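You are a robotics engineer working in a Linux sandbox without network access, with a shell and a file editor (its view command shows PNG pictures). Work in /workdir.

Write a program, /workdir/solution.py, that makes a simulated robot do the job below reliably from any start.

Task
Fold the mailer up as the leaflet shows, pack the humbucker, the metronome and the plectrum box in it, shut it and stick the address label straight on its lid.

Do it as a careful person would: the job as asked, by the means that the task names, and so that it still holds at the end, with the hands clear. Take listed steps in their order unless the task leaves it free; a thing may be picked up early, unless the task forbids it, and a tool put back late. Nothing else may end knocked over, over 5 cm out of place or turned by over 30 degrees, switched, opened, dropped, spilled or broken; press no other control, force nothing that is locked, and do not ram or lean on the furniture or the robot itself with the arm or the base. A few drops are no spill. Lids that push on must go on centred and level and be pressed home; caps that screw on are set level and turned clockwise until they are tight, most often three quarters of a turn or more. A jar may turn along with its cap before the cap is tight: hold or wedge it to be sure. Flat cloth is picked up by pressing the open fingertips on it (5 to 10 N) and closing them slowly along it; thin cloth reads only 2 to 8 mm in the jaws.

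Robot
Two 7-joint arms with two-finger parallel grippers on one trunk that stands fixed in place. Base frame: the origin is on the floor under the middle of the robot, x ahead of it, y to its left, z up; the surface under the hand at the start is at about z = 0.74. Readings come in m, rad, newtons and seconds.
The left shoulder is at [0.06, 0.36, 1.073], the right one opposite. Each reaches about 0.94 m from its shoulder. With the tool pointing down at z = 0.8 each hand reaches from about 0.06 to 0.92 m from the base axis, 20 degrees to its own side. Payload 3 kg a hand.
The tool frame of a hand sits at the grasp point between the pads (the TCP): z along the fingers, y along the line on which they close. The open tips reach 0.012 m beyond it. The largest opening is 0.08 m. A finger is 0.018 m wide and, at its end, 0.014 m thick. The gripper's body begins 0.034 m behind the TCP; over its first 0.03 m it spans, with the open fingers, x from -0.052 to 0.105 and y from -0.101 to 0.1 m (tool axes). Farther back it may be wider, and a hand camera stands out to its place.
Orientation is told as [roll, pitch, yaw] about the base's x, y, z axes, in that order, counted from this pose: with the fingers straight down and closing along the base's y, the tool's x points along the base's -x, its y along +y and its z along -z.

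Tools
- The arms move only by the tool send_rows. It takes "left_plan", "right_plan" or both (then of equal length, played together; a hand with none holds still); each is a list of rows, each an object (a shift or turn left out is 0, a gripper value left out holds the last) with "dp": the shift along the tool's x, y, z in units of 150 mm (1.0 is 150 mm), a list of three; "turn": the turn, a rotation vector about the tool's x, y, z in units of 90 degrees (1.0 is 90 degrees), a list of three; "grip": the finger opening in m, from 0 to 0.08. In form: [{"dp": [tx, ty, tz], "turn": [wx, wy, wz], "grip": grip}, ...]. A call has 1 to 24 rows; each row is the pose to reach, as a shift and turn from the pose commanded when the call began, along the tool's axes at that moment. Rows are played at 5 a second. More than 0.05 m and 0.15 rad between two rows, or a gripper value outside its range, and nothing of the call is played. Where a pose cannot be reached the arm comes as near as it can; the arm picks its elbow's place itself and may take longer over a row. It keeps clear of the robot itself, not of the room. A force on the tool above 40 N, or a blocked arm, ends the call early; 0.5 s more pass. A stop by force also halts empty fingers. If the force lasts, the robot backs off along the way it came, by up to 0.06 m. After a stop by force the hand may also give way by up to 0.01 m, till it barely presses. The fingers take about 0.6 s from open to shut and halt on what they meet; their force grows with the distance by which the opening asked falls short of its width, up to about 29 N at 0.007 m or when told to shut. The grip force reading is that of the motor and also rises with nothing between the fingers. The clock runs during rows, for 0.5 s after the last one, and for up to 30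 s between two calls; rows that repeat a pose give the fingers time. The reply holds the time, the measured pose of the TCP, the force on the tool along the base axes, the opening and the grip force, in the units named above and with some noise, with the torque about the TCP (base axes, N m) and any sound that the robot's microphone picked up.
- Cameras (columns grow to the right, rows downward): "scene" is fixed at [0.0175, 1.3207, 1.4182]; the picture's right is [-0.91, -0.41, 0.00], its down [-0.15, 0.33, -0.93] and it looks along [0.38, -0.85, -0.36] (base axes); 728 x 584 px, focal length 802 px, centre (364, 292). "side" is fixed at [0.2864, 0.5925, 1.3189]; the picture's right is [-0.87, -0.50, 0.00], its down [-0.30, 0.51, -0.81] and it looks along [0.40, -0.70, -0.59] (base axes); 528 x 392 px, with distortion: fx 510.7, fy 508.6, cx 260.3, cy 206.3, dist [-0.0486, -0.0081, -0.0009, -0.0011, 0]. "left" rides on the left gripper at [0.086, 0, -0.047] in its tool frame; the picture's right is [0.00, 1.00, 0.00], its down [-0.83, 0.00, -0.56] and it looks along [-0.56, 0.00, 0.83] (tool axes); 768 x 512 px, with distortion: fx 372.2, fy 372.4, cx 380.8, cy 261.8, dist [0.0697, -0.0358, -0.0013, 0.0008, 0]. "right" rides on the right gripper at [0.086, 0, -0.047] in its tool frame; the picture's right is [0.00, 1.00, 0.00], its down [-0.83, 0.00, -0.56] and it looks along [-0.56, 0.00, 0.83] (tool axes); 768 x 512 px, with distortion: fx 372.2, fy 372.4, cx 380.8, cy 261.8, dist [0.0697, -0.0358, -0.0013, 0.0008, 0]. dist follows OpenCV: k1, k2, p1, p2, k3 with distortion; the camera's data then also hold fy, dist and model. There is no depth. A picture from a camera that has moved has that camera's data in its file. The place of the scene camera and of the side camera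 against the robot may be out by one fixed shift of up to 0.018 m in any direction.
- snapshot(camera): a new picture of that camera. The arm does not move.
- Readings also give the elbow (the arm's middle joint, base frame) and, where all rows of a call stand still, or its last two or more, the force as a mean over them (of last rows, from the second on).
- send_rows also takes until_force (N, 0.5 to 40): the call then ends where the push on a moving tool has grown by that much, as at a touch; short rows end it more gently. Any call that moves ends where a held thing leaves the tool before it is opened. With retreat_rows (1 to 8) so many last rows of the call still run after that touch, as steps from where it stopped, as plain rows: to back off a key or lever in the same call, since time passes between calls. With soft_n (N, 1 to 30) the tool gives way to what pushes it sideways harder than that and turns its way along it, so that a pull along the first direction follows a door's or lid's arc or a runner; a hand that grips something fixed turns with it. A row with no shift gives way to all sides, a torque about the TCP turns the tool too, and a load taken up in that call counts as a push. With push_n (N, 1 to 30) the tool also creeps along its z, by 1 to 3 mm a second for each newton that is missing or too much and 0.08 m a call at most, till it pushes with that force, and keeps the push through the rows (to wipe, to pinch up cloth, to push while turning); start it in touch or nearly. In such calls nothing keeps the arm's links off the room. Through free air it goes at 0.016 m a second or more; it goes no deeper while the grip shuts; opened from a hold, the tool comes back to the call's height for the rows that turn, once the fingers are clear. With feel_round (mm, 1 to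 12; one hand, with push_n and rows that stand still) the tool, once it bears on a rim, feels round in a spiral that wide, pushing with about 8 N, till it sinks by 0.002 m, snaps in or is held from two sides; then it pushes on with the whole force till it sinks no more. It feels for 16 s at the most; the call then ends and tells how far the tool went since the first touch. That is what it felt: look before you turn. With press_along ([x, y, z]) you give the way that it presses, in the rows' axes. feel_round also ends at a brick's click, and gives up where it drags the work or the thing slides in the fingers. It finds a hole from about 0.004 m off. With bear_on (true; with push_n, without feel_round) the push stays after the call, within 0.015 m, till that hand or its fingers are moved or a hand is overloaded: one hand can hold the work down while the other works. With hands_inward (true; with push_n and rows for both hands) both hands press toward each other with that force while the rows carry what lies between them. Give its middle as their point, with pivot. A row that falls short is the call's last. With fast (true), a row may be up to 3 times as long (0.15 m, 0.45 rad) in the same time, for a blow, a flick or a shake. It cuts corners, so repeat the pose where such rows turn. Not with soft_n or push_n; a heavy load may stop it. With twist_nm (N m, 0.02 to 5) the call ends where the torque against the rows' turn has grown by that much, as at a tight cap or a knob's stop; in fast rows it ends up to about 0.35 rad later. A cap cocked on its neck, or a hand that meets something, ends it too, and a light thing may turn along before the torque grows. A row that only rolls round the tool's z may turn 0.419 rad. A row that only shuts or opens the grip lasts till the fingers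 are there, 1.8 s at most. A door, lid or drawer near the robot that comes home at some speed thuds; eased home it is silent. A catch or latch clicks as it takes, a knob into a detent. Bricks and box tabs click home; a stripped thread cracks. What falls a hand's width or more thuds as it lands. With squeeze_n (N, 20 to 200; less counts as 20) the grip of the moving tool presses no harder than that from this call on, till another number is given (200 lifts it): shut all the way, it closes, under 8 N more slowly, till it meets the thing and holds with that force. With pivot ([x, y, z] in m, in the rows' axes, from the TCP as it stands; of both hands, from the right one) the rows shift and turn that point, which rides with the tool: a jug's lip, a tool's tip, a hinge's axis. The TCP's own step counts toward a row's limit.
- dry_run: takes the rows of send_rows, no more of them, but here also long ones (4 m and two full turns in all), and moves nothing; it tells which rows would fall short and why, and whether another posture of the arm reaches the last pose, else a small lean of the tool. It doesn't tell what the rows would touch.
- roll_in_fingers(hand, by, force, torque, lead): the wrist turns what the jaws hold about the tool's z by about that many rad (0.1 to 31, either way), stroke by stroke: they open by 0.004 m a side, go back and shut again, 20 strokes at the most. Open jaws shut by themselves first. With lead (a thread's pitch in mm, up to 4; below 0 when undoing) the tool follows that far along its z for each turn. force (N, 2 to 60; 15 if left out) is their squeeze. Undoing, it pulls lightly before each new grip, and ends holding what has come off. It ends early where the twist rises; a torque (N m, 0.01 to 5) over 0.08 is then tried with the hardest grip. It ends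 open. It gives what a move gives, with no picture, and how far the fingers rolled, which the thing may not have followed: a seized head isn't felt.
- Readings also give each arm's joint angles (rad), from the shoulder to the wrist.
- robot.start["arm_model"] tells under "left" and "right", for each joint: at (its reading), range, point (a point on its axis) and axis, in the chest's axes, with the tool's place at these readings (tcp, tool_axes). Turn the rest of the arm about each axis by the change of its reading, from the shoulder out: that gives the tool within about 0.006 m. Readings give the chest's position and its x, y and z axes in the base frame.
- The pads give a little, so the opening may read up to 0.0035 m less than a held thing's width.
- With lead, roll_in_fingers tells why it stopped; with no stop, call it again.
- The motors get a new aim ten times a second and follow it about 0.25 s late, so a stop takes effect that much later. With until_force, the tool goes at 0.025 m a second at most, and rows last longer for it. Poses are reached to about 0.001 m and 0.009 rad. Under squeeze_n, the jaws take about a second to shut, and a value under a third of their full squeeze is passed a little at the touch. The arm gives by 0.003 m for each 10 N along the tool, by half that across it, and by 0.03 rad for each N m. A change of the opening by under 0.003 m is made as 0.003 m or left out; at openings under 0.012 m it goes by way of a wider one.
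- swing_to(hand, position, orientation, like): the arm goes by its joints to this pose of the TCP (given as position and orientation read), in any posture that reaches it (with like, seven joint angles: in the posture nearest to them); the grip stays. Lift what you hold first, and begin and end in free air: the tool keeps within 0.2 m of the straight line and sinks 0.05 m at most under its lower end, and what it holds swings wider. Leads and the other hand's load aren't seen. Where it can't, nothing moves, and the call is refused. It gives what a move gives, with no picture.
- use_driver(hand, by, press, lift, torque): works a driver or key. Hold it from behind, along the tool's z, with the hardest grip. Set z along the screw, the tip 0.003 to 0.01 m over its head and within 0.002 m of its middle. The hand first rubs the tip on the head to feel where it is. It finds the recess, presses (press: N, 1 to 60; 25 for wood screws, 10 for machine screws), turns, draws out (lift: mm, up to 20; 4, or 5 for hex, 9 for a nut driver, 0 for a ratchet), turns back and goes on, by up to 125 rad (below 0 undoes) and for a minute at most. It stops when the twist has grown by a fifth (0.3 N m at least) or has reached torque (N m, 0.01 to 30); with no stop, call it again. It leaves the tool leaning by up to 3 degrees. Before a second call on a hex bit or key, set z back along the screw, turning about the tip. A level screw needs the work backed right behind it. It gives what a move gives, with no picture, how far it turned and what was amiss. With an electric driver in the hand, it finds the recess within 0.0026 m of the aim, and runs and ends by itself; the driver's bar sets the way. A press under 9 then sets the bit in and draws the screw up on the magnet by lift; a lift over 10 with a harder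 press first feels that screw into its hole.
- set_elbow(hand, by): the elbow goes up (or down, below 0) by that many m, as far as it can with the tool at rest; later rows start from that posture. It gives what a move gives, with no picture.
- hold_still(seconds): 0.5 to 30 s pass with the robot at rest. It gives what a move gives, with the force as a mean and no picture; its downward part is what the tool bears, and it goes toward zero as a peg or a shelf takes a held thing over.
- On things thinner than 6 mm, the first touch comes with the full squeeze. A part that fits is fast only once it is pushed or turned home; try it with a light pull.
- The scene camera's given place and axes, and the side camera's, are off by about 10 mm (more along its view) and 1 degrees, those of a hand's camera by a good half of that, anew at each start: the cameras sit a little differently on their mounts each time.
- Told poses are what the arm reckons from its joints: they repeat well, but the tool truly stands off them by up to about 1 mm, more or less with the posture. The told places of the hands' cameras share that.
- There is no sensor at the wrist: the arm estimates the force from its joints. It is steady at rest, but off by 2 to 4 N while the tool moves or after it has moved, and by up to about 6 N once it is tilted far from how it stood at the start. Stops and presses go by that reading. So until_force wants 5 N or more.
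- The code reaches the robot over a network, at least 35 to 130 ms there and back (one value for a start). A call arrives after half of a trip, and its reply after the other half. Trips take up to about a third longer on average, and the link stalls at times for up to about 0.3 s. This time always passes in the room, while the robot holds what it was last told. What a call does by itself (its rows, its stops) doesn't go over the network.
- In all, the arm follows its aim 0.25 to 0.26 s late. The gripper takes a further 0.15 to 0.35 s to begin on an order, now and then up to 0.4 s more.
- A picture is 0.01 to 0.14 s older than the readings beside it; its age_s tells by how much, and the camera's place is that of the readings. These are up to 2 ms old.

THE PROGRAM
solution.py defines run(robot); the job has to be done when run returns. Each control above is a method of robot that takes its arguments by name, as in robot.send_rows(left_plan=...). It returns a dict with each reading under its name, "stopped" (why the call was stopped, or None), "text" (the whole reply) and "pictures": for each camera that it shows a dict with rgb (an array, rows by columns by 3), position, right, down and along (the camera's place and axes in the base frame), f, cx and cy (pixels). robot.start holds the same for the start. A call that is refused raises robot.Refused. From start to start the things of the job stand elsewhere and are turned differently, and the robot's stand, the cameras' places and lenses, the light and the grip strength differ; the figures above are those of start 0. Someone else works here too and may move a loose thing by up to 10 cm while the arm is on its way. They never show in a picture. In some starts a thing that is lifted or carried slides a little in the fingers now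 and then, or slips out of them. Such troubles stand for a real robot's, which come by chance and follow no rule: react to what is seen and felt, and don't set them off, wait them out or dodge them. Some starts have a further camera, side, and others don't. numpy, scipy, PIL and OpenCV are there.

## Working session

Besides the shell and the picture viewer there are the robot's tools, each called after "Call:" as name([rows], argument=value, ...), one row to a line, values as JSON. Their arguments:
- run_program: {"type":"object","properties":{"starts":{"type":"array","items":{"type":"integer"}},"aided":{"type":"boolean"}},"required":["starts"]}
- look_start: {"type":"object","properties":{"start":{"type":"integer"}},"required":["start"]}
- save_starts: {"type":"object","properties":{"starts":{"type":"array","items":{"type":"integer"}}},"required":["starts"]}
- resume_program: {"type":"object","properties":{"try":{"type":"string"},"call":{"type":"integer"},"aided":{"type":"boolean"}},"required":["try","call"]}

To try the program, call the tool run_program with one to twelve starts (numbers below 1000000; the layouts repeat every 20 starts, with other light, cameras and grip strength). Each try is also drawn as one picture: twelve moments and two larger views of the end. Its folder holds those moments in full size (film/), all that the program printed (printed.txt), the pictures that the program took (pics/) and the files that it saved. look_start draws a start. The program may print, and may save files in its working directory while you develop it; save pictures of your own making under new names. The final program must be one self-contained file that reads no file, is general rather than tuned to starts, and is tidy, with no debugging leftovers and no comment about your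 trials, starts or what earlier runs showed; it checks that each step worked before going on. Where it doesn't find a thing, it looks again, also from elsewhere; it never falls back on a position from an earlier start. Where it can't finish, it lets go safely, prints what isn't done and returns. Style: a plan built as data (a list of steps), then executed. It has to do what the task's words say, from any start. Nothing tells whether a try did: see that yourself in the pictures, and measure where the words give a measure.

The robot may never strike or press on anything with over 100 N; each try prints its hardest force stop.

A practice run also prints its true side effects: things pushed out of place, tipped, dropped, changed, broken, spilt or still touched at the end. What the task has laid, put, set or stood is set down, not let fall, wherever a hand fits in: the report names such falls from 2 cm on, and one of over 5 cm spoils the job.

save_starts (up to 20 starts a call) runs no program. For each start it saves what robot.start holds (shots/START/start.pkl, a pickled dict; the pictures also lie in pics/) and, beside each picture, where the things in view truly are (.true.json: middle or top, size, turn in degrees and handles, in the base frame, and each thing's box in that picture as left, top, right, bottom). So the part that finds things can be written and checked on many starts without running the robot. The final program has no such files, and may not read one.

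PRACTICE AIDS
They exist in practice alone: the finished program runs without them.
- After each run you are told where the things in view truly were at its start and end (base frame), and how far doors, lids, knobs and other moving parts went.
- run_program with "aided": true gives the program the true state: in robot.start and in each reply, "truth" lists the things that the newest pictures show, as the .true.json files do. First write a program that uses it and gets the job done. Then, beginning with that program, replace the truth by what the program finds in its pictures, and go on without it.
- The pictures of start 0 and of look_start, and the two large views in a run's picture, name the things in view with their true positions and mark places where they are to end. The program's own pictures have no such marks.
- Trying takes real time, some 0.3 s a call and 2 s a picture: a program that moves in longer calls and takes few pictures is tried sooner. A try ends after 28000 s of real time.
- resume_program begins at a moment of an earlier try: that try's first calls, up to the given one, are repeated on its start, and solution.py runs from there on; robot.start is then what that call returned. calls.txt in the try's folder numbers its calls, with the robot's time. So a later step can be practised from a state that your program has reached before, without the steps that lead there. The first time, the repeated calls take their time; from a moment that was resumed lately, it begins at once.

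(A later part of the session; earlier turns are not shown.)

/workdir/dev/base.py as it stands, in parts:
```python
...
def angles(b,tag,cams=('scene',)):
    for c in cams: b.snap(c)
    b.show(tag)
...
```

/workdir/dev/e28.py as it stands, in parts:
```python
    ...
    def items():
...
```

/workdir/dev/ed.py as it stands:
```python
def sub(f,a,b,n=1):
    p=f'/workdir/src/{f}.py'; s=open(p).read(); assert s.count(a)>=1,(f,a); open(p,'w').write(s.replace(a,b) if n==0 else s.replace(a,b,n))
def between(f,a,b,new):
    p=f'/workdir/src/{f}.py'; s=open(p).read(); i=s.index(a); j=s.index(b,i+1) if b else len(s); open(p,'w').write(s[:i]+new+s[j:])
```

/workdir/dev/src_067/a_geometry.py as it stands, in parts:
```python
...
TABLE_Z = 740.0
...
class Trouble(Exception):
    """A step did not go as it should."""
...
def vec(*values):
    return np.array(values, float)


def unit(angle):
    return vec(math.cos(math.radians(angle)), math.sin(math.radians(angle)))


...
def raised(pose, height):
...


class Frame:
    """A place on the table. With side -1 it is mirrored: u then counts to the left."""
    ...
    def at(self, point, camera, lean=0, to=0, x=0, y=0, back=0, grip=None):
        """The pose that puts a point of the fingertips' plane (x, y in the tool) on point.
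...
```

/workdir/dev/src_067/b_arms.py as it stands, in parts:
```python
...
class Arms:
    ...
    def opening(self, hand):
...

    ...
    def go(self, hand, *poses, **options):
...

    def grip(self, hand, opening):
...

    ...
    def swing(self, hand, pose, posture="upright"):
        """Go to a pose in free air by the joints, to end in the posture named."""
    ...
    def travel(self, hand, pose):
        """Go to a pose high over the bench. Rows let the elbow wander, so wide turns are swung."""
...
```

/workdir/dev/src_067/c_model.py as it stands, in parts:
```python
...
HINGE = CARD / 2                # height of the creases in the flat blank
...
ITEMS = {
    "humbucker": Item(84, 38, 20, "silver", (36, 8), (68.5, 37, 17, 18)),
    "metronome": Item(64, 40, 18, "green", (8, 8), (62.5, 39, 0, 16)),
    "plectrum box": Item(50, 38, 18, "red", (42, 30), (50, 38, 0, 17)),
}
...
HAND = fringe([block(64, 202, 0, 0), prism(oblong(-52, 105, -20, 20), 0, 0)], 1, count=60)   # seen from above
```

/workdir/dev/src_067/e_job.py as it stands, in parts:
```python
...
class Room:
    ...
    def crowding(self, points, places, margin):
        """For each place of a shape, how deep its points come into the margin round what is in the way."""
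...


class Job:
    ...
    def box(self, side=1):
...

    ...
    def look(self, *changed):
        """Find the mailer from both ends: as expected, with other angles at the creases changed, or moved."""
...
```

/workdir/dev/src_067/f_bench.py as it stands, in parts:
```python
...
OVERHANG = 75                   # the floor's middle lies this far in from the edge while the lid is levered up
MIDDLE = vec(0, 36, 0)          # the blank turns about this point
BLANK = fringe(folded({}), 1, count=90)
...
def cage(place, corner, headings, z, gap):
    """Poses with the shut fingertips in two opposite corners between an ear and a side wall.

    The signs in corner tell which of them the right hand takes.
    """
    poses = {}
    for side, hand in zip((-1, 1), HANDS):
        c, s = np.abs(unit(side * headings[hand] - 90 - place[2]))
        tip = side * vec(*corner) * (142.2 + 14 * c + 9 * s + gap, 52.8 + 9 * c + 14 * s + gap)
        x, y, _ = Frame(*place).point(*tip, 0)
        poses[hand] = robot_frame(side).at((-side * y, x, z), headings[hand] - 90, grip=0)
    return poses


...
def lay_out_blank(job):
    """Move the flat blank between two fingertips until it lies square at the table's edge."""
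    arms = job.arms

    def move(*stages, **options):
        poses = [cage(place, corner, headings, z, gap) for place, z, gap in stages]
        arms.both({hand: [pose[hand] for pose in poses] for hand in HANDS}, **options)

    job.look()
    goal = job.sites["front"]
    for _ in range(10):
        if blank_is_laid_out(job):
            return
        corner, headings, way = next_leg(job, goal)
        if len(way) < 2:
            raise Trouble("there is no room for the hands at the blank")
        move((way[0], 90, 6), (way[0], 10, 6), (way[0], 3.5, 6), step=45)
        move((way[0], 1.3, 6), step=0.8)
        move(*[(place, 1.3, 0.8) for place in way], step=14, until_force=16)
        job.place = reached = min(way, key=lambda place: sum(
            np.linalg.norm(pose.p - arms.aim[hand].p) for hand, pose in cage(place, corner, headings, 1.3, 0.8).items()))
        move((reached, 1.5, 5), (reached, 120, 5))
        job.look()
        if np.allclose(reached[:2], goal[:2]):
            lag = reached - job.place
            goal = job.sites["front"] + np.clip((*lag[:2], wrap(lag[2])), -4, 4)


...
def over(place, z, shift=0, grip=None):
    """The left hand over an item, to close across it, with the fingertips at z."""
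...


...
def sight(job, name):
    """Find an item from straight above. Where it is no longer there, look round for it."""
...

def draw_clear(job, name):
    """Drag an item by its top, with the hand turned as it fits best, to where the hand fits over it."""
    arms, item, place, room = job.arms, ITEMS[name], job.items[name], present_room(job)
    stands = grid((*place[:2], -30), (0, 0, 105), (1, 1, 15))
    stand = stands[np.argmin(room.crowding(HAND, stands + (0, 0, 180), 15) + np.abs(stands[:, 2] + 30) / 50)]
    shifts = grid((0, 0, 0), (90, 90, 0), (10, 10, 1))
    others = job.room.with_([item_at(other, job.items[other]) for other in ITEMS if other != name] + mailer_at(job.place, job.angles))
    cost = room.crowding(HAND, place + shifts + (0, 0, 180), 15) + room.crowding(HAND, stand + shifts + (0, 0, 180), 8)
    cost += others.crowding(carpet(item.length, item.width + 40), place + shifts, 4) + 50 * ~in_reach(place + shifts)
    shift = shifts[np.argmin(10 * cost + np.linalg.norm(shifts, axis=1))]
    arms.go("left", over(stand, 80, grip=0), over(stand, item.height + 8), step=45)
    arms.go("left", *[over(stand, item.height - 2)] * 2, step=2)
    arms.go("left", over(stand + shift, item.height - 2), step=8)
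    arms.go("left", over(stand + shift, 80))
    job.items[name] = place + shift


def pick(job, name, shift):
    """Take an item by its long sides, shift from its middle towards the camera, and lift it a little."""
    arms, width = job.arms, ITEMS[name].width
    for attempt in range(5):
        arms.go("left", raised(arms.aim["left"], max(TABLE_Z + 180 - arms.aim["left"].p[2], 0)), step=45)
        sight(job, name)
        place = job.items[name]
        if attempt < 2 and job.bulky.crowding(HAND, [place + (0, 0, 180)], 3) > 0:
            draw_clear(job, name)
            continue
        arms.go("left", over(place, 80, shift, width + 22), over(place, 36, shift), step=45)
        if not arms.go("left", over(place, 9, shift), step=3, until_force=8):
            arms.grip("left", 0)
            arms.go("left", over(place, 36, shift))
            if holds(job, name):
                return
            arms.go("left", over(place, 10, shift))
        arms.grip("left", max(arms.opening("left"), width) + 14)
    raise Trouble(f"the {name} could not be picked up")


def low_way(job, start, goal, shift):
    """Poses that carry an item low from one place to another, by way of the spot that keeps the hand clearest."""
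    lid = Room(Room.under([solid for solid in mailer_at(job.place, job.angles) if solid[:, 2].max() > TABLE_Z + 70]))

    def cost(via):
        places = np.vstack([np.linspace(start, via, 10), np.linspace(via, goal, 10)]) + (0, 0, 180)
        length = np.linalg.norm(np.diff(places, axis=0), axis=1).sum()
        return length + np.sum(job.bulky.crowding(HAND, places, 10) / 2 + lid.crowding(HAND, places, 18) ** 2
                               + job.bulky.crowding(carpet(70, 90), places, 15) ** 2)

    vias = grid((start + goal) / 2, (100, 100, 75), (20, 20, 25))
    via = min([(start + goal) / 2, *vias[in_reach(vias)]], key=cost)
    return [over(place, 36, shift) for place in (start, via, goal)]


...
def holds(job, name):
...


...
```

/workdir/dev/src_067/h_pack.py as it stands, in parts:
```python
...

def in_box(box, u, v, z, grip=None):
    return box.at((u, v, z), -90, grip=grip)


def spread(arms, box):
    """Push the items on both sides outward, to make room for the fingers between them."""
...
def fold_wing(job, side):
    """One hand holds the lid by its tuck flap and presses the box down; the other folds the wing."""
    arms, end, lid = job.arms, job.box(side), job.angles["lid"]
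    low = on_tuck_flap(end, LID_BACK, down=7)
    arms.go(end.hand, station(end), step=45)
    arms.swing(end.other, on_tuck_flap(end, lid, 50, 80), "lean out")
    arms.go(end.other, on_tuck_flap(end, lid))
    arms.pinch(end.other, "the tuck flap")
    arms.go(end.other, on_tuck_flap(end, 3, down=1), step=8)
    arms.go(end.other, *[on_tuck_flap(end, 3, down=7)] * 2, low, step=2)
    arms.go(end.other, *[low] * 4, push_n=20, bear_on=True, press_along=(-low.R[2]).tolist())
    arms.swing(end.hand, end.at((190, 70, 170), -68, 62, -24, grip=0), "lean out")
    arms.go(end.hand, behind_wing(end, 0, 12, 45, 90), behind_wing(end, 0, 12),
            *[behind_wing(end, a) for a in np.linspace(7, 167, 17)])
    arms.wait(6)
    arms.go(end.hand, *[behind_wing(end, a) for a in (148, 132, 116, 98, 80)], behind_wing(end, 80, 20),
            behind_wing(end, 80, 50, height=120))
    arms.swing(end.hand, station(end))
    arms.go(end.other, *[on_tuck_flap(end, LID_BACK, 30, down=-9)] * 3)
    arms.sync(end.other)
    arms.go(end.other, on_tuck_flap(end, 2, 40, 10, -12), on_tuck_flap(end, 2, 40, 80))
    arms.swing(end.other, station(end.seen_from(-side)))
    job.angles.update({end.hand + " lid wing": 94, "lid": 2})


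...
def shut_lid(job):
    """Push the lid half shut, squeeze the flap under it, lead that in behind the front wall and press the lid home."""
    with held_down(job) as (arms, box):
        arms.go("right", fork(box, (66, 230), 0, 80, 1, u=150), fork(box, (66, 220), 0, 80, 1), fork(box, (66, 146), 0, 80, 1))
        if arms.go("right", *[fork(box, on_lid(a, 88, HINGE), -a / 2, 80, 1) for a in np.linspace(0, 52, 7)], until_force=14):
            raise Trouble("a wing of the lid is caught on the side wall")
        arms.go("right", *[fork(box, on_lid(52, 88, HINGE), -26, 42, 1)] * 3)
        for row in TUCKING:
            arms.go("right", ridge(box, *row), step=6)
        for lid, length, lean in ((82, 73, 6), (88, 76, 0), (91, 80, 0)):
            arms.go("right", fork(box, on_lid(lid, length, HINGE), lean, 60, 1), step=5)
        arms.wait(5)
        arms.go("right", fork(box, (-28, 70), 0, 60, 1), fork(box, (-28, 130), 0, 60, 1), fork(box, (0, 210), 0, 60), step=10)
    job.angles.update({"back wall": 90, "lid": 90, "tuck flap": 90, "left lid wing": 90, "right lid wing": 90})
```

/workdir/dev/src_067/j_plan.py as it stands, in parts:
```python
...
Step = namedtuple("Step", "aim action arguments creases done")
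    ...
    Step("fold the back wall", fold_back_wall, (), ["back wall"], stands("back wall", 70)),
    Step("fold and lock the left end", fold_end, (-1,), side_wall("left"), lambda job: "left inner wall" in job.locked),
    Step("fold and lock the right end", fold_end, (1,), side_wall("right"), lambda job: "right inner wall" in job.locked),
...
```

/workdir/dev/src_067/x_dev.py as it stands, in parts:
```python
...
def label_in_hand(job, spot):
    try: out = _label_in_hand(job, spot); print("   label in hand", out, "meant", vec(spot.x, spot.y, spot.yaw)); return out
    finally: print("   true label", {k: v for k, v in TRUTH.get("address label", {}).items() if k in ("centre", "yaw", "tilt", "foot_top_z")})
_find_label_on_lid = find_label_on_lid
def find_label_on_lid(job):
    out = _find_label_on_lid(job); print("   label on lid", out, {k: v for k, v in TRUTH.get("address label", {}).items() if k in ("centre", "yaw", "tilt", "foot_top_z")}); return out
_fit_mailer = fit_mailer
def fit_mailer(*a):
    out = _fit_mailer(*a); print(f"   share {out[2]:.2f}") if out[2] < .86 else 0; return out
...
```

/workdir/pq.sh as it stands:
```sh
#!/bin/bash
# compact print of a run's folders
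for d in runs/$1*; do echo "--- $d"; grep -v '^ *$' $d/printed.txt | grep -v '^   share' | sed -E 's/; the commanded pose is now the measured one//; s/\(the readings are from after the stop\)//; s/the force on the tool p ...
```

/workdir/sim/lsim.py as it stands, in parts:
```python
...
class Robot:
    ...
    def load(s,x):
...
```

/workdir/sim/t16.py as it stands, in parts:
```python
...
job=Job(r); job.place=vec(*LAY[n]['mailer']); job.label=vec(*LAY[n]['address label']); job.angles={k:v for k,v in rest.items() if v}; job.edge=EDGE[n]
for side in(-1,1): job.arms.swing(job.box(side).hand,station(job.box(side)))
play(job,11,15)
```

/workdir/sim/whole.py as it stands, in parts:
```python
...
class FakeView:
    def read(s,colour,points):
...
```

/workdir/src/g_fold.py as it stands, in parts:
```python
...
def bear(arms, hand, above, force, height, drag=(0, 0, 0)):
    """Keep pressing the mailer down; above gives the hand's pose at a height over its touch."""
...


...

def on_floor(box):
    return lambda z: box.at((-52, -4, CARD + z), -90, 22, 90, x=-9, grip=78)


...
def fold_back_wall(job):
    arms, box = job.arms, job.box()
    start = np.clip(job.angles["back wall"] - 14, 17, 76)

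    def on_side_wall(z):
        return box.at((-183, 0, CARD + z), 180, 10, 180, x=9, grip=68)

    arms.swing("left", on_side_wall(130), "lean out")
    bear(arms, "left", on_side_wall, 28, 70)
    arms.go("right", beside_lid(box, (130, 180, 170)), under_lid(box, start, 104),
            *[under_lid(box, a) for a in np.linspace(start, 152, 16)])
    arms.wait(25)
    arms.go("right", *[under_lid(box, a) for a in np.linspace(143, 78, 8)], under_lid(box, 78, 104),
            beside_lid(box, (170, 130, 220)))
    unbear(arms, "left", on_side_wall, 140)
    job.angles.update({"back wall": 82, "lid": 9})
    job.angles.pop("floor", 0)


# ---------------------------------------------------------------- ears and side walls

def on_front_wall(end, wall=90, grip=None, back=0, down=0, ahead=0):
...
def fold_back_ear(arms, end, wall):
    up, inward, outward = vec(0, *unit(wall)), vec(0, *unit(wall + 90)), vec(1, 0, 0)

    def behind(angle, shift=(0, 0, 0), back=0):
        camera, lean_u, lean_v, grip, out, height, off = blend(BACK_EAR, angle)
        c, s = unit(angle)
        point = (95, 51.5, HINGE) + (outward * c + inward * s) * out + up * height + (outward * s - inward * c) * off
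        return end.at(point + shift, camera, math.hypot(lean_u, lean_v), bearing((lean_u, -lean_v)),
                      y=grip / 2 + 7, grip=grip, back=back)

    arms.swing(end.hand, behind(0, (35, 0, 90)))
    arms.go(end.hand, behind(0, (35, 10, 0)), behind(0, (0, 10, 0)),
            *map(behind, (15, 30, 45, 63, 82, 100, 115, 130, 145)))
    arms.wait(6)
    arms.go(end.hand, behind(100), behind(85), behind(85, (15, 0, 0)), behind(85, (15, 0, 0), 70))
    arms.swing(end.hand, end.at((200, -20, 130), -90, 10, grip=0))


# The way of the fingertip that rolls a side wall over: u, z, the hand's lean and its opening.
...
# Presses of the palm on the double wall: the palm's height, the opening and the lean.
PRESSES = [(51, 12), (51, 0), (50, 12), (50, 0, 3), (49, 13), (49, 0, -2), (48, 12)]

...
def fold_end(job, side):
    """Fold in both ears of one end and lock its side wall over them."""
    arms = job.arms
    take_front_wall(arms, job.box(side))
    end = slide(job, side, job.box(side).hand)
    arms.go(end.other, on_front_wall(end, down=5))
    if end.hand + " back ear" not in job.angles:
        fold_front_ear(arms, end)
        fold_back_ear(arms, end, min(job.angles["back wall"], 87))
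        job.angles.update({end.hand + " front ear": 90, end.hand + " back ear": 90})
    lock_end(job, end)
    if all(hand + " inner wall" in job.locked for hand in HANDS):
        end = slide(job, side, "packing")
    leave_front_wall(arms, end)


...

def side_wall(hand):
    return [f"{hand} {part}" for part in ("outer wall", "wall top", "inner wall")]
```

```bash
cd /workdir; cp -r src dev/src_073; cat > /tmp/e1.py <<'EOF'
exec(open('dev/ed.py').read())
# --- 1: back wall drawn up by its ear
sub('g_fold','''    arms.swing(end.hand, end.at((200, -20, 130), -90, 10, grip=0))

''','''    arms.swing(end.hand, beside_end(end))


def beside_end(end):
    return end.at((200, -20, 130), -90, 10, grip=0)


def draw_back_wall(arms, end):
    """Folding the ear pushes the back wall out: draw it in again by dragging the ear's top edge."""
    def on_ear(wall, radius):
        return end.at((97, *((51.5, HINGE) + radius * unit(wall + 38))), -90, 15, -90, x=-9, grip=0)

    arms.go(end.hand, on_ear(74, 100), on_ear(74, 60))
    arms.go(end.hand, on_ear(74, 54), *[on_ear(wall, 53.5) for wall in (76, 80, 84, 88, 90)], step=3)
    arms.go(end.hand, on_ear(90, 62), on_ear(88, 100), beside_end(end))

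''')
sub('g_fold','''PRESSES = [(51, 12), (51, 0), (50, 12), (50, 0, 3), (49, 13), (49, 0, -2), (48, 12)]''',
'''PRESSES = [(51, 12), (49, 12), (47, 12), (56, 12), (56, 0), (53, 0, 3), (52, 12), (48, 12), (46, 12), (44, 12)]''')
sub('g_fold','''    finally:
        if arms.clicks > clicks:
            job.locked.update(side_wall(end.hand))
            job.angles.update(dict.fromkeys(["front wall", "back wall", *job.locked], 90))
''','''    finally:
        job.angles.update(zip(side_wall(end.hand), (52, 38, 70)))
        if arms.clicks > clicks:
            job.locked.update(side_wall(end.hand))
            job.angles.update(dict.fromkeys(["front wall", "back wall", *ears(end.hand), *job.locked], 90))
''')
sub('g_fold','''        job.angles.update({end.hand + " front ear": 90, end.hand + " back ear": 90})
''','''        job.angles.update(dict.fromkeys(ears(end.hand), 84))
        if not job.locked:
            draw_back_wall(arms, end)
''')
sub('g_fold','''def side_wall(hand):''','''def ears(hand):
    return [f"{hand} {part} ear" for part in ("front", "back")]


def side_wall(hand):''')
# --- 2: crowded pick
between('f_bench','def draw_clear(','def pick(','')
between('f_bench','def pick(','def low_way(','''def pick(job, name, shift):
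    """Take an item by its long sides, shift from its middle towards the camera, and lift it a little.

    Where there is no room for the hand straight above, it stands aside and the fingers sweep the item under it.
    """
    arms, width, asides = job.arms, ITEMS[name].width, np.arange(-16, 17, 2)
    for _ in range(4):
        arms.go("left", raised(arms.aim["left"], max(TABLE_Z + 180 - arms.aim["left"].p[2], 0)), step=45)
        sight(job, name)
        stands = job.items[name] + np.outer(asides, (*unit(job.items[name][2] + 90), 0))
        best = np.argmin(job.bulky.crowding(HAND, stands + (0, 0, 180), 6) + np.abs(asides) / 4)
        place = stands[best]
        arms.go("left", over(place, 80, shift, width + 22 + 2 * abs(asides[best])), over(place, 36, shift), step=45)
        if not arms.go("left", over(place, 9, shift), step=3, until_force=8):
            arms.grip("left", 0)
            arms.go("left", over(place, 36, shift))
            job.items[name] = place
            if holds(job, name):
                return
            arms.go("left", over(place, 10, shift))
        arms.grip("left", max(arms.opening("left"), width) + 14)
    raise Trouble(f"the {name} could not be picked up")


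''')
# --- 3: lay-out
sub('f_bench','''(142.2 + 14 * c + 9 * s + gap, 52.8 + 9 * c + 14 * s + gap)''','''(142.2 + 16.5 * c + 9 * s + gap, 52.8 + 9 * c + 16.5 * s + gap)''')
sub('f_bench','headings[hand] - 90, grip=0)','headings[hand] - 90, grip=5)')
sub('f_bench','"""Poses with the shut fingertips in two','"""Poses with the fingertips, all but shut, in two')
sub('f_bench','move((way[0], 1.3, 6), step=0.8)','move((way[0], SKIM, 6), step=0.8)')
sub('f_bench','move(*[(place, 1.3, 0.8) for place in way]','move(*[(place, SKIM, 0.8) for place in way]')
sub('f_bench','cage(place, corner, headings, 1.3, 0.8).items()','cage(place, corner, headings, SKIM, 0.8).items()')
sub('f_bench','move((reached, 1.5, 5), (reached, 120, 5))','move((reached, SKIM, 5), (reached, 120, 5))')
sub('f_bench','''MIDDLE = vec(0, 36, 0) ''','''SKIM = 1.8                      # height of fingertips that catch the flat blank's edge and stay off the table
MIDDLE = vec(0, 36, 0) ''')
# --- 5: bring within reach
sub('g_fold','''    bear(arms, "left", on_side_wall, 28, 70)''','''    bear(arms, "left", on_side_wall, 30, 70)''')
sub('g_fold','''# ---------------------------------------------------------------- ears and side walls
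''','''def within_reach(job):
    return job.place[0] > 345


def push_away(job):
    """Push the mailer by its front wall, if it is too near the trunk for a hand to pinch that wall."""
    if not within_reach(job):
        here, there = (Frame(x, job.place[1], -90) for x in (job.place[0], 400))
        job.arms.travel("left", in_box(here, 0, -90, 190, 80))
        job.arms.go("left", in_box(here, 0, -90, 20))
        job.arms.go("left", in_box(there, 0, -68, 20), step=12)
        job.arms.go("left", in_box(there, 0, -90, 20), in_box(there, 0, -90, 190))
        job.place = vec(there.x, there.y, there.yaw)
        job.look()


# ---------------------------------------------------------------- ears and side walls
''')
sub('h_pack','''def in_box(box, u, v, z, grip=None):
    return box.at((u, v, z), -90, grip=grip)


''','')
sub('g_fold','''def on_floor(box):''','''def in_box(box, u, v, z, grip=None):
    return box.at((u, v, z), -90, grip=grip)


def on_floor(box):''')
sub('j_plan','''    Step("fold and lock the left end"''','''    Step("bring the mailer within reach", push_away, (), None, within_reach),
    Step("fold and lock the left end"''')
# --- 6: wings
sub('h_pack','np.linspace(7, 167, 17)','np.linspace(7, 183, 18)')
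sub('h_pack','for a in (148, 132, 116, 98, 80)]','for a in (165, 148, 132, 116, 98, 80)]')
sub('h_pack','push_n=20, bear_on','push_n=25, bear_on')
sub('h_pack','np.linspace(0, 52, 7)], until_force=14)','np.linspace(0, 52, 7)], until_force=11)')
EOF
python3 /tmp/e1.py && sed -i 's/play(job,11,15)/play(job,12,16)/' sim/t16.py && ./build.sh src/x_dev.py && (python3 sim/t16.py 2 2>&1 | cut -c1-400 > /tmp/o1 & timeout 560 python3 sim/whole.py 11 8 2>&1 | cut -c1-400 > /tmp/o2; wait; cat /tmp/o1 /tmp/o2)
```

```text
== 12 fold the lid's left wing
    True t=34 [510.2  60.6 -90.2] fw90 bw91 l7 lfe90 lbe90 low90 lwt90 liw90 llw100 rfe90 rbe90 row90 rwt90 riw90 | [513.2  60.5  -0.2] [513.3 118.5  -0.2] [513.    3.5  -0.2]
    !! watch right:body+tuck flap 16.0
== 13 fold the lid's right wing
    True t=63 [510.3  60.1 -90.1] fw90 bw91 l7 lfe90 lbe90 low90 lwt90 liw90 llw100 rfe90 rbe90 row90 rwt90 riw90 rlw100 | [513.2  60.1  -0.1] [513.3 118.1  -0.1] [513.    3.   -0.2]
    !! watch left:body+tuck flap 15.9
== 14 crease the tuck flap
    True t=94 [510.4  60.1 -90.1] fw90 bw91 l7 tf24 lfe90 lbe90 low90 lwt90 liw90 llw100 rfe90 rbe90 row90 rwt90 riw90 rlw100 | [513.3  60.1  -0.1] [513.4 118.1  -0.1] [513.2   3.1  -0.1]
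== 15 fold the tuck flap
    True t=122 [510.5  60.1 -90.1] fw90 bw91 l7 tf46 lfe90 lbe90 low90 lwt90 liw90 llw100 rfe90 rbe90 row90 rwt90 riw90 rlw100 | [513.4  60.1  -0.1] [513.5 118.1  -0.1] [513.3   3.2  -0.1]
== 16 shut the lid
    True t=163 [511.7  60.  -89.5] fw86 bw91 l89 tf89 lfe90 lbe90 low90 lwt90 liw90 llw100 rfe90 rbe90 row90 rwt90 riw90 rlw100 | [514.6  60.2   0.5] [514.1 118.1   0.5] [515.1   3.3   0.5]
== 0 find the things
    True t=26 [ 375.   10. -116.]  | [ 563.4  296.  -177.6] [534.1 265.  -12.8] [439. 265. -18.]
== 1 make room
Trouble while trying to make room: the humbucker could not be picked up
Trouble while trying to make room: the humbucker could not be picked up
Trouble while trying to make room: the humbucker could not be picked up
    False t=128 [ 375.   10. -116.]  | [559.6 298.8 170.5] [534.7 261.3 -10.4] [439. 265. -18.]
{'front': array([325.,  40., -90.]), 'left': array([510.,   5., -90.]), 'right': array([470., 120., -90.]), 'packing': array([510.,  60., -90.])}
```

```bash
cd /workdir; ./pq.sh 067_start71 220 | head -30; python3 -c "
import pickle,numpy as np
L=pickle.load(open('sim/layouts.pkl','rb'))
for n in L if isinstance(L,dict) else range(len(L)): print(n,{k:np.round(v,0).tolist() for k,v in L[n].items()})"
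```

```text
--- runs/067_start71
== 0 find the things (call 0, t 0)
   mailer [ 374.4    9.5 -115.6] err [-0.6 -0.5  0.4]  | 
   humb [589.5 361.1  69.6] true [590. 361.  70.] metr [534.5 265.2 -11.6] true [535. 266. -12.] plec [438.8 264.9 -17.5] true [439. 265. -18.] addr [ 543.3 -341.1 -123.1] true [ 543. -342. -123.]
   edge 250.0 {'front': array([325.,  40., -90.]), 'left': array([510.,  10., -90.]), 'right': array([460., 120., -90.]), 'packing': array([510.,  60., -90.])} [array([-2.9, -4.2,  7. , -0.1,  0.5,  0.3]), array([-2.7,  
== 1 make room (call 41, t 46)
   mailer [ 374.4    9.5 -115.6] err [-0.6 -0.5  0.4]  | 
   humb [590.5 369.7  59.4] true [591. 370.  60.] metr [509.2 400.3  -7.7] true [510. 400.  -8.] plec [409.7 299.5 -97.4] true [410. 300. -98.] addr [ 543.3 -341.1 -123.1] true [ 543. -342. -123.]
== 2 lay out the blank (call 96, t 118)
   mailer [327.5  40.  -88.8] err [-0.5 -0.   0.2]  | 
== 3 raise the back wall (call 142, t 199)
   mailer [322.9  39.9 -88.6] err [-0.1 -0.1  0.4] bw24/24 | 
== 4 fold the front wall (call 162, t 232)
   mailer [326.8  39.8 -88.1] err [-4.2 -0.2 -0.1] f24/nan fw80/80 bw24/23 | 
== 5 fold the back wall (call 185, t 282)
   mailer [303.4  38.2 -95.4] err [-0.6 -0.8  0.6] bw80/81 fw80/80 l3/1 | 
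== 6 fold and lock the left end (call 205, t 341)
   [209] fold_end/take_front_wall:  right hand out of reach, approached as far as the arm can: row 4 (row 4: joint 1, 4 at its end (1 is at the shoulder); short by 0.019 m and 0.0 rad)
Trouble while trying to fold and lock the left end: a pose is out of reach
   [235] fold_end/take_front_wall:  right hand out of reach, approached as far as the arm can: row 4 (row 4: joint 1, 4 at its end (1 is at the shoulder); short by 0.019 m and 0.0 rad)
Trouble while trying to fold and lock the left end: a pose is out of reach
   [261] fold_end/take_front_wall:  right hand out of reach, approached as far as the arm can: row 4 (row 4: joint 1, 4 at its end (1 is at the shoulder); short by 0.018 m and 0.0 rad)
Trouble while trying to fold and lock the left end: a pose is out of reach
   mailer [303.4  38.4 -95.5] err [-0.6 -0.6  0.5] low-0/-0 lwt1/-1 liw1/1 bw81/81 fw80/80 l1/1 | 
Not done: fold and lock the left end, fold and lock the right end, pack the metronome, pack the plectrum box, pack the humbucker, fold the lid's left wing, fold the lid's right wing, crease the tuck flap, fold the tuck f
0 {'mailer': [604.0, -69.0, -31.0], 'humbucker': [671.0, 274.0, 178.0], 'metronome': [529.0, 202.0, 23.0], 'plectrum box': [819.0, 191.0, 36.0], 'address label': [628.0, -329.0, -107.0], 'mailer front wall': [564.0, -136.0, 0.0], 'mailer left lid wing': [592.0, 119.0, 0.0], 'mailer left back ear': [542.0, 57.0, 0.0], 'mailer left front ear': [464.0, -75.0, 0.0], 'mailer left inner wall': [446.0, 25.0, 0.0], 'mailer right front ear': [666.0, -194.0, 0.0], 'mailer left wall top': [471.0, 10.0, 0.0], 'label feeder': [679.0, -345.0, -107.0], 'mailer left outer wall': [497.0, -5.0, 0.0], 'mailer right outer wall': [712.0, -133.0, 0.0], 'feeder': [679.0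, -344.0, -107.0]}
1 {'mailer': [521.0, -18.0, -91.0], 'humbucker': [586.0, 333.0, 125.0], 'metronome': [635.0, 217.0, 26.0], 'plectrum box': [737.0, 342.0, 141.0], 'address label': [647.0, -330.0, -109.0], 'power lead': [575.0, 472.0, 0.0], 'power plug': [687.0, 493.0, 90.0], 'patch lead': [573.0, 558.0, 0.0], 'patch plug': [694.0, 579.0, 90.0], 'mailer right back ear': [594.0, -137.0, 0.0], 'mailer right wall top': [517.0, -172.0, 0.0], 'mailer right inner wall': [516.0, -201.0, 0.0], 'mailer right lid wing': [673.0, -128.0, 0.0], 'feeder': [697.0, -347.0, -109.0]}
2 {'mailer': [535.0, -42.0, 113.0], 'humbucker': [409.0, 287.0, -94.0], 'metronome': [547.0, 250.0, -79.0], 'plectrum box': [701.0, 53.0, -112.0], 'address label': [676.0, -323.0, -82.0], 'power plug': [587.0, 393.0, 90.0], 'power lead': [475.0, 372.0, 0.0], 'patch plug': [594.0, 479.0, 90.0], 'mailer right inner wall': [461.0, 127.0, 0.0], 'patch lead': [473.0, 459.0, 0.0], 'mailer right front ear': [558.0, 96.0, 0.0], 'mailer right wall top': [473.0, 100.0, 0.0], 'mailer right outer wall': [485.0, 73.0, 0.0], 'feeder': [728.0, -316.0, -82.0]}
3 {'mailer': [458.0, -36.0, -88.0], 'humbucker': [415.0, 229.0, -148.0], 'metronome': [590.0, 279.0, -172.0], 'plectrum box': [542.0, 180.0, 37.0], 'address label': [454.0, -343.0, -96.0], 'power plug': [537.0, 493.0, 90.0], 'mailer right back ear': [538.0, -150.0, 0.0], 'label feeder': [506.0, -349.0, -96.0], 'mailer right lid wing': [617.0, -136.0, 0.0], 'mailer right wall top': [463.0, -190.0, 0.0], 'mailer right outer wall': [462.0, -161.0, 0.0], 'mailer right inner wall': [464.0, -219.0, 0.0], 'power lead': [425.0, 472.0, 0.0], 'mailer left inner wall': [451.0, 148.0, 0.0], 'feeder': [507.0, -349.0, -96.0]}
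4 {'mailer': [597.0, -70.0, 40.0], 'humbucker': [501.0, 316.0, -64.0], 'metronome': [687.0, 213.0, -113.0], 'plectrum box': [584.0, 261.0, 143.0], 'address label': [523.0, -366.0, -119.0], 'label feeder': [569.0, -392.0, -119.0], 'mailer left front ear': [555.0, -204.0, 0.0], 'mailer right lid wing': [580.0, 117.0, 0.0], 'power plug': [637.0, 443.0, 90.0], 'mailer front wall': [647.0, -130.0, 0.0], 'power lead': [525.0, 422.0, 0.0], 'mailer left outer wall': [501.0, -150.0, 0.0], 'mailer left wall top': [478.0, -169.0, 0.0], 'mailer tuck flap': [452.0, 105.0, 0.0], 'feeder': [569.0, -392.0, -119.0]}
5 {'mailer': [435.0, -168.0, -80.0], 'humbucker': [404.0, 271.0, 83.0], 'metronome': [590.0, 141.0, 119.0], 'plectrum box': [439.0, 181.0, -26.0], 'address label': [362.0, -435.0, -105.0], 'mailer right back ear': [531.0, -270.0, 0.0], 'mailer right lid wing': [606.0, -245.0, 0.0], 'mailer right wall top': [462.0, -321.0, 0.0], 'mailer right outer wall': [457.0, -291.0, 0.0], 'power plug': [487.0, 393.0, 90.0], 'mailer right inner wall': [467.0, -349.0, 0.0], 'mailer lid': [587.0, -141.0, 0.0], 'mailer back wall': [512.0, -154.0, 0.0], 'label feeder': [413.0, -449.0, -105.0], 'feeder': [413.0, -449.0, -105.0]}
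6 {'mailer': [570.0, 76.0, 58.0], 'humbucker': [419.0, 393.0, -110.0], 'metronome': [507.0, 340.0, -128.0], 'plectrum box': [610.0, 375.0, 12.0], 'address label': [483.0, -409.0, -61.0], 'mailer left front ear': [573.0, -64.0, 0.0], 'mailer front wall': [636.0, 35.0, 0.0], 'mailer right lid wing': [495.0, 248.0, 0.0], 'leaflet': [876.0, 48.0, -99.0], 'mailer left outer wall': [504.0, -30.0, 0.0], 'mailer left wall top': [488.0, -55.0, 0.0], 'mailer left inner wall': [473.0, -80.0, 0.0], 'mailer right back ear': [568.0, 216.0, 0.0], 'mailer tuck flap': [378.0, 197.0, 0.0], 'power lead': [475.0, 472.0, 0.0], 'feeder': [529.0, -383.0, -61.0]}
7 {'mailer': [446.0, -117.0, -113.0], 'humbucker': [549.0, 197.0, 87.0], 'metronome': [435.0, 356.0, 5.0], 'plectrum box': [611.0, 312.0, -25.0], 'address label': [581.0, -386.0, -61.0], 'power plug': [537.0, 443.0, 90.0], 'mailer back wall': [518.0, -147.0, 0.0], 'mailer right back ear': [471.0, -254.0, 0.0], 'mailer lid': [588.0, -177.0, 0.0], 'mailer right lid wing': [547.0, -275.0, 0.0], 'mailer right outer wall': [397.0, -232.0, 0.0], 'power lead': [425.0, 422.0, 0.0], 'mailer right wall top': [385.0, -259.0, 0.0], 'patch plug': [544.0, 487.0, 90.0], 'feeder': [627.0, -360.0, -61.0]}
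8 {'mailer': [582.0, -35.0, -98.0], 'humbucker': [574.0, 282.0, -160.0], 'metronome': [740.0, 198.0, 95.0], 'plectrum box': [475.0, 195.0, -135.0], 'address label': [493.0, -454.0, -56.0], 'mailer right inner wall': [555.0, -216.0, 0.0], 'mailer right wall top': [559.0, -188.0, 0.0], 'mailer right outer wall': [564.0, -158.0, 0.0], 'label feeder': [537.0, -424.0, -56.0], 'mailer right front ear': [489.0, -139.0, 0.0], 'mailer right back ear': [641.0, -162.0, 0.0], 'mailer left inner wall': [608.0, 147.0, 0.0], 'power lead': [525.0, 422.0, 0.0], 'mailer left wall top': [604.0, 119.0, 0.0], 'mailer left front ear': [523.0, 93.0, 0.0], 'feeder': [537.0, -424.0, -56.0]}
9 {'mailer': [509.0, -61.0, 40.0], 'humbucker': [526.0, 279.0, -17.0], 'metronome': [417.0, 269.0, -151.0], 'plectrum box': [742.0, 317.0, -160.0], 'address label': [631.0, -321.0, -90.0], 'mailer left front ear': [470.0, -195.0, 0.0], 'mailer front wall': [560.0, -120.0, 0.0], 'mailer left outer wall': [414.0, -142.0, 0.0], 'mailer left wall top': [392.0, -161.0, 0.0], 'mailer left inner wall': [370.0, -180.0, 0.0], 'mailer left back ear': [371.0, -78.0, 0.0], 'label feeder': [684.0, -321.0, -90.0], 'mailer back wall': [459.0, -1.0, 0.0], 'mailer right front ear': [648.0, -43.0, 0.0], 'mailer right outer wall': [604.0, 21.0, 0.0], 'feeder': [684.0, -321.0, -90.0]}
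10 {'mailer': [551.0, -23.0, -122.0], 'humbucker': [472.0, 196.0, 29.0], 'metronome': [501.0, 335.0, 74.0], 'plectrum box': [650.0, 274.0, -156.0], 'address label': [629.0, -360.0, -70.0], 'mailer right back ear': [555.0, -163.0, 0.0], 'mailer right lid wing': [628.0, -195.0, 0.0], 'mailer back wall': [618.0, -64.0, 0.0], 'mailer right outer wall': [486.0, -130.0, 0.0], 'mailer lid': [683.0, -104.0, 0.0], 'mailer right wall top': [470.0, -155.0, 0.0], 'mailer right inner wall': [455.0, -180.0, 0.0], 'mailer tuck flap': [745.0, -142.0, 0.0], 'mailer right front ear': [425.0, -83.0, 0.0], 'label feeder': [679.0, -342.0, -70.0], 'feeder': [679.0, -342.0, -70.0]}
11 {'mailer': [375.0, 10.0, -116.0], 'humbucker': [590.0, 361.0, 70.0], 'metronome': [535.0, 266.0, -12.0], 'plectrum box': [439.0, 265.0, -18.0], 'address label': [543.0, -342.0, -123.0], 'mailer left inner wall': [454.0, 176.0, 0.0], 'mailer left wall top': [442.0, 150.0, 0.0], 'power plug': [487.0, 451.0, 90.0], 'mailer lid': [514.0, -57.0, 0.0], 'mailer left outer wall': [429.0, 123.0, 0.0], 'mailer back wall': [445.0, -24.0, 0.0], 'mailer right lid wing': [469.0, -153.0, 0.0], 'mailer tuck flap': [580.0, -88.0, 0.0], 'mailer right back ear': [393.0, -129.0, 0.0], 'mailer left back ear': [495.0, 83.0, 0.0], 'feeder': [587.0, -371.0, -123.0]}
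12 {'mailer': [440.0, -79.0, -95.0], 'humbucker': [542.0, 253.0, -136.0], 'metronome': [426.0, 338.0, -162.0], 'plectrum box': [648.0, 252.0, 49.0], 'address label': [587.0, -417.0, -60.0], 'mailer right lid wing': [586.0, -197.0, 0.0], 'mailer tuck flap': [667.0, -98.0, 0.0], 'mailer lid': [594.0, -92.0, 0.0], 'label feeder': [633.0, -391.0, -60.0], 'mailer right back ear': [507.0, -202.0, 0.0], 'mailer back wall': [518.0, -85.0, 0.0], 'leaflet': [860.0, -60.0, -93.0], 'mailer right outer wall': [430.0, -204.0, 0.0], 'mailer right wall top': [428.0, -233.0, 0.0], 'power plug': [587.0, 401.0, 90.0], 'feeder': [633.0, -390.0, -60.0]}
13 {'mailer': [514.0, 23.0, -116.0], 'humbucker': [411.0, 292.0, -28.0], 'metronome': [520.0, 319.0, -143.0], 'plectrum box': [693.0, 203.0, -66.0], 'address label': [588.0, -298.0, -106.0], 'label feeder': [639.0, -313.0, -106.0], 'mailer right lid wing': [606.0, -141.0, 0.0], 'mailer left front ear': [498.0, 162.0, 0.0], 'mailer left inner wall': [596.0, 188.0, 0.0], 'mailer right back ear': [531.0, -116.0, 0.0], 'mailer left wall top': [583.0, 162.0, 0.0], 'mailer tuck flap': [718.0, -78.0, 0.0], 'mailer lid': [653.0, -45.0, 0.0], 'mailer left outer wall': [570.0, 135.0, 0.0], 'mailer back wall': [584.0, -12.0, 0.0], 'feeder': [639.0, -313.0, -106.0]}
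14 {'mailer': [583.0, -29.0, -86.0], 'humbucker': [738.0, 331.0, 18.0], 'metronome': [613.0, 271.0, -46.0], 'plectrum box': [704.0, 207.0, 161.0], 'address label': [591.0, -385.0, -107.0], 'mailer left inner wall': [572.0, 154.0, 0.0], 'mailer left wall top': [573.0, 125.0, 0.0], 'mailer left front ear': [499.0, 83.0, 0.0], 'mailer right front ear': [515.0, -151.0, 0.0], 'mailer right outer wall': [591.0, -154.0, 0.0], 'mailer left outer wall': [575.0, 95.0, 0.0], 'mailer right wall top': [593.0, -184.0, 0.0], 'mailer front wall': [506.0, -34.0, 0.0], 'mailer right inner wall': [595.0, -213.0, 0.0], 'mailer right back ear': [667.0, -141.0, 0.0], 'feeder': [642.0, -400.0, -107.0]}
15 {'mailer': [452.0, -63.0, 152.0], 'humbucker': [451.0, 240.0, 61.0], 'metronome': [569.0, 291.0, -45.0], 'plectrum box': [353.0, 323.0, 44.0], 'address label': [421.0, -349.0, -103.0], 'leaflet': [776.0, -106.0, -101.0], 'mailer left inner wall': [614.0, -150.0, 0.0], 'mailer left wall top': [588.0, -136.0, 0.0], 'mailer left back ear': [519.0, -186.0, 0.0], 'mailer left outer wall': [562.0, -122.0, 0.0], 'power plug': [487.0, 493.0, 90.0], 'label feeder': [473.0, -360.0, -103.0], 'mailer left lid wing': [473.0, -250.0, 0.0], 'mailer left front ear': [591.0, -51.0, 0.0], 'feeder': [473.0, -361.0, -103.0]}
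16 {'mailer': [567.0, -14.0, 96.0], 'humbucker': [402.0, 231.0, -131.0], 'metronome': [550.0, 338.0, 68.0], 'plectrum box': [652.0, 234.0, -86.0], 'address label': [423.0, -272.0, -91.0], 'mailer left back ear': [502.0, -138.0, 0.0], 'mailer left outer wall': [579.0, -138.0, 0.0], 'mailer left wall top': [582.0, -168.0, 0.0], 'label feeder': [476.0, -273.0, -91.0], 'mailer left inner wall': [585.0, -197.0, 0.0], 'mailer left lid wing': [423.0, -134.0, 0.0], 'mailer back wall': [489.0, -21.0, 0.0], 'mailer left front ear': [654.0, -123.0, 0.0], 'mailer lid': [413.0, -29.0, 0.0], 'mailer front wall': [644.0, -6.0, 0.0], 'feeder': [476.0, -273.0, -91.0]}
17 {'mailer': [646.0, -34.0, 134.0], 'humbucker': [680.0, 312.0, 30.0], 'metronome': [712.0, 180.0, -88.0], 'plectrum box': [616.0, 187.0, -34.0], 'address label': [607.0, -364.0, -114.0], 'mailer left lid wing': [610.0, -219.0, 0.0], 'mailer lid': [536.0, -142.0, 0.0], 'mailer tuck flap': [484.0, -193.0, 0.0], 'power lead': [575.0, 472.0, 0.0], 'mailer left back ear': [674.0, -172.0, 0.0], 'mailer back wall': [591.0, -89.0, 0.0], 'power plug': [687.0, 493.0, 90.0], 'label feeder': [655.0, -386.0, -114.0], 'mailer left outer wall': [734.0, -124.0, 0.0], 'feeder': [655.0, -386.0, -114.0]}
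18 {'mailer': [435.0, 85.0, -160.0], 'humbucker': [349.0, 230.0, -87.0], 'metronome': [416.0, 315.0, -84.0], 'plectrum box': [304.0, 370.0, 167.0], 'address label': [423.0, -335.0, -93.0], 'power plug': [487.0, 493.0, 90.0], 'power lead': [375.0, 472.0, 0.0], 'mailer lid': [488.0, -61.0, 0.0], 'mailer back wall': [462.0, 11.0, 0.0], 'mailer tuck flap': [513.0, -129.0, 0.0], 'patch plug': [494.0, 537.0, 90.0], 'mailer left lid wing': [588.0, -25.0, 0.0], 'mailer right lid wing': [389.0, -97.0, 0.0], 'patch lead': [373.0, 559.0, 0.0], 'feeder': [476.0, -338.0, -93.0]}
19 {'mailer': [393.0, -12.0, -85.0], 'humbucker': [394.0, 328.0, 148.0], 'metronome': [555.0, 190.0, 11.0], 'plectrum box': [558.0, 278.0, -140.0], 'address label': [371.0, -398.0, -79.0], 'mailer right lid wing': [556.0, -106.0, 0.0], 'mailer tuck flap': [620.0, 6.0, 0.0], 'leaflet': [782.0, 70.0, -86.0], 'power plug': [487.0, 493.0, 90.0], 'mailer right back ear': [479.0, -123.0, 0.0], 'mailer lid': [547.0, 0.0, 0.0], 'mailer left inner wall': [379.0, 171.0, 0.0], 'power lead': [375.0, 472.0, 0.0], 'mailer back wall': [471.0, -6.0, 0.0], 'feeder': [423.0, -388.0, -79.0]}
```

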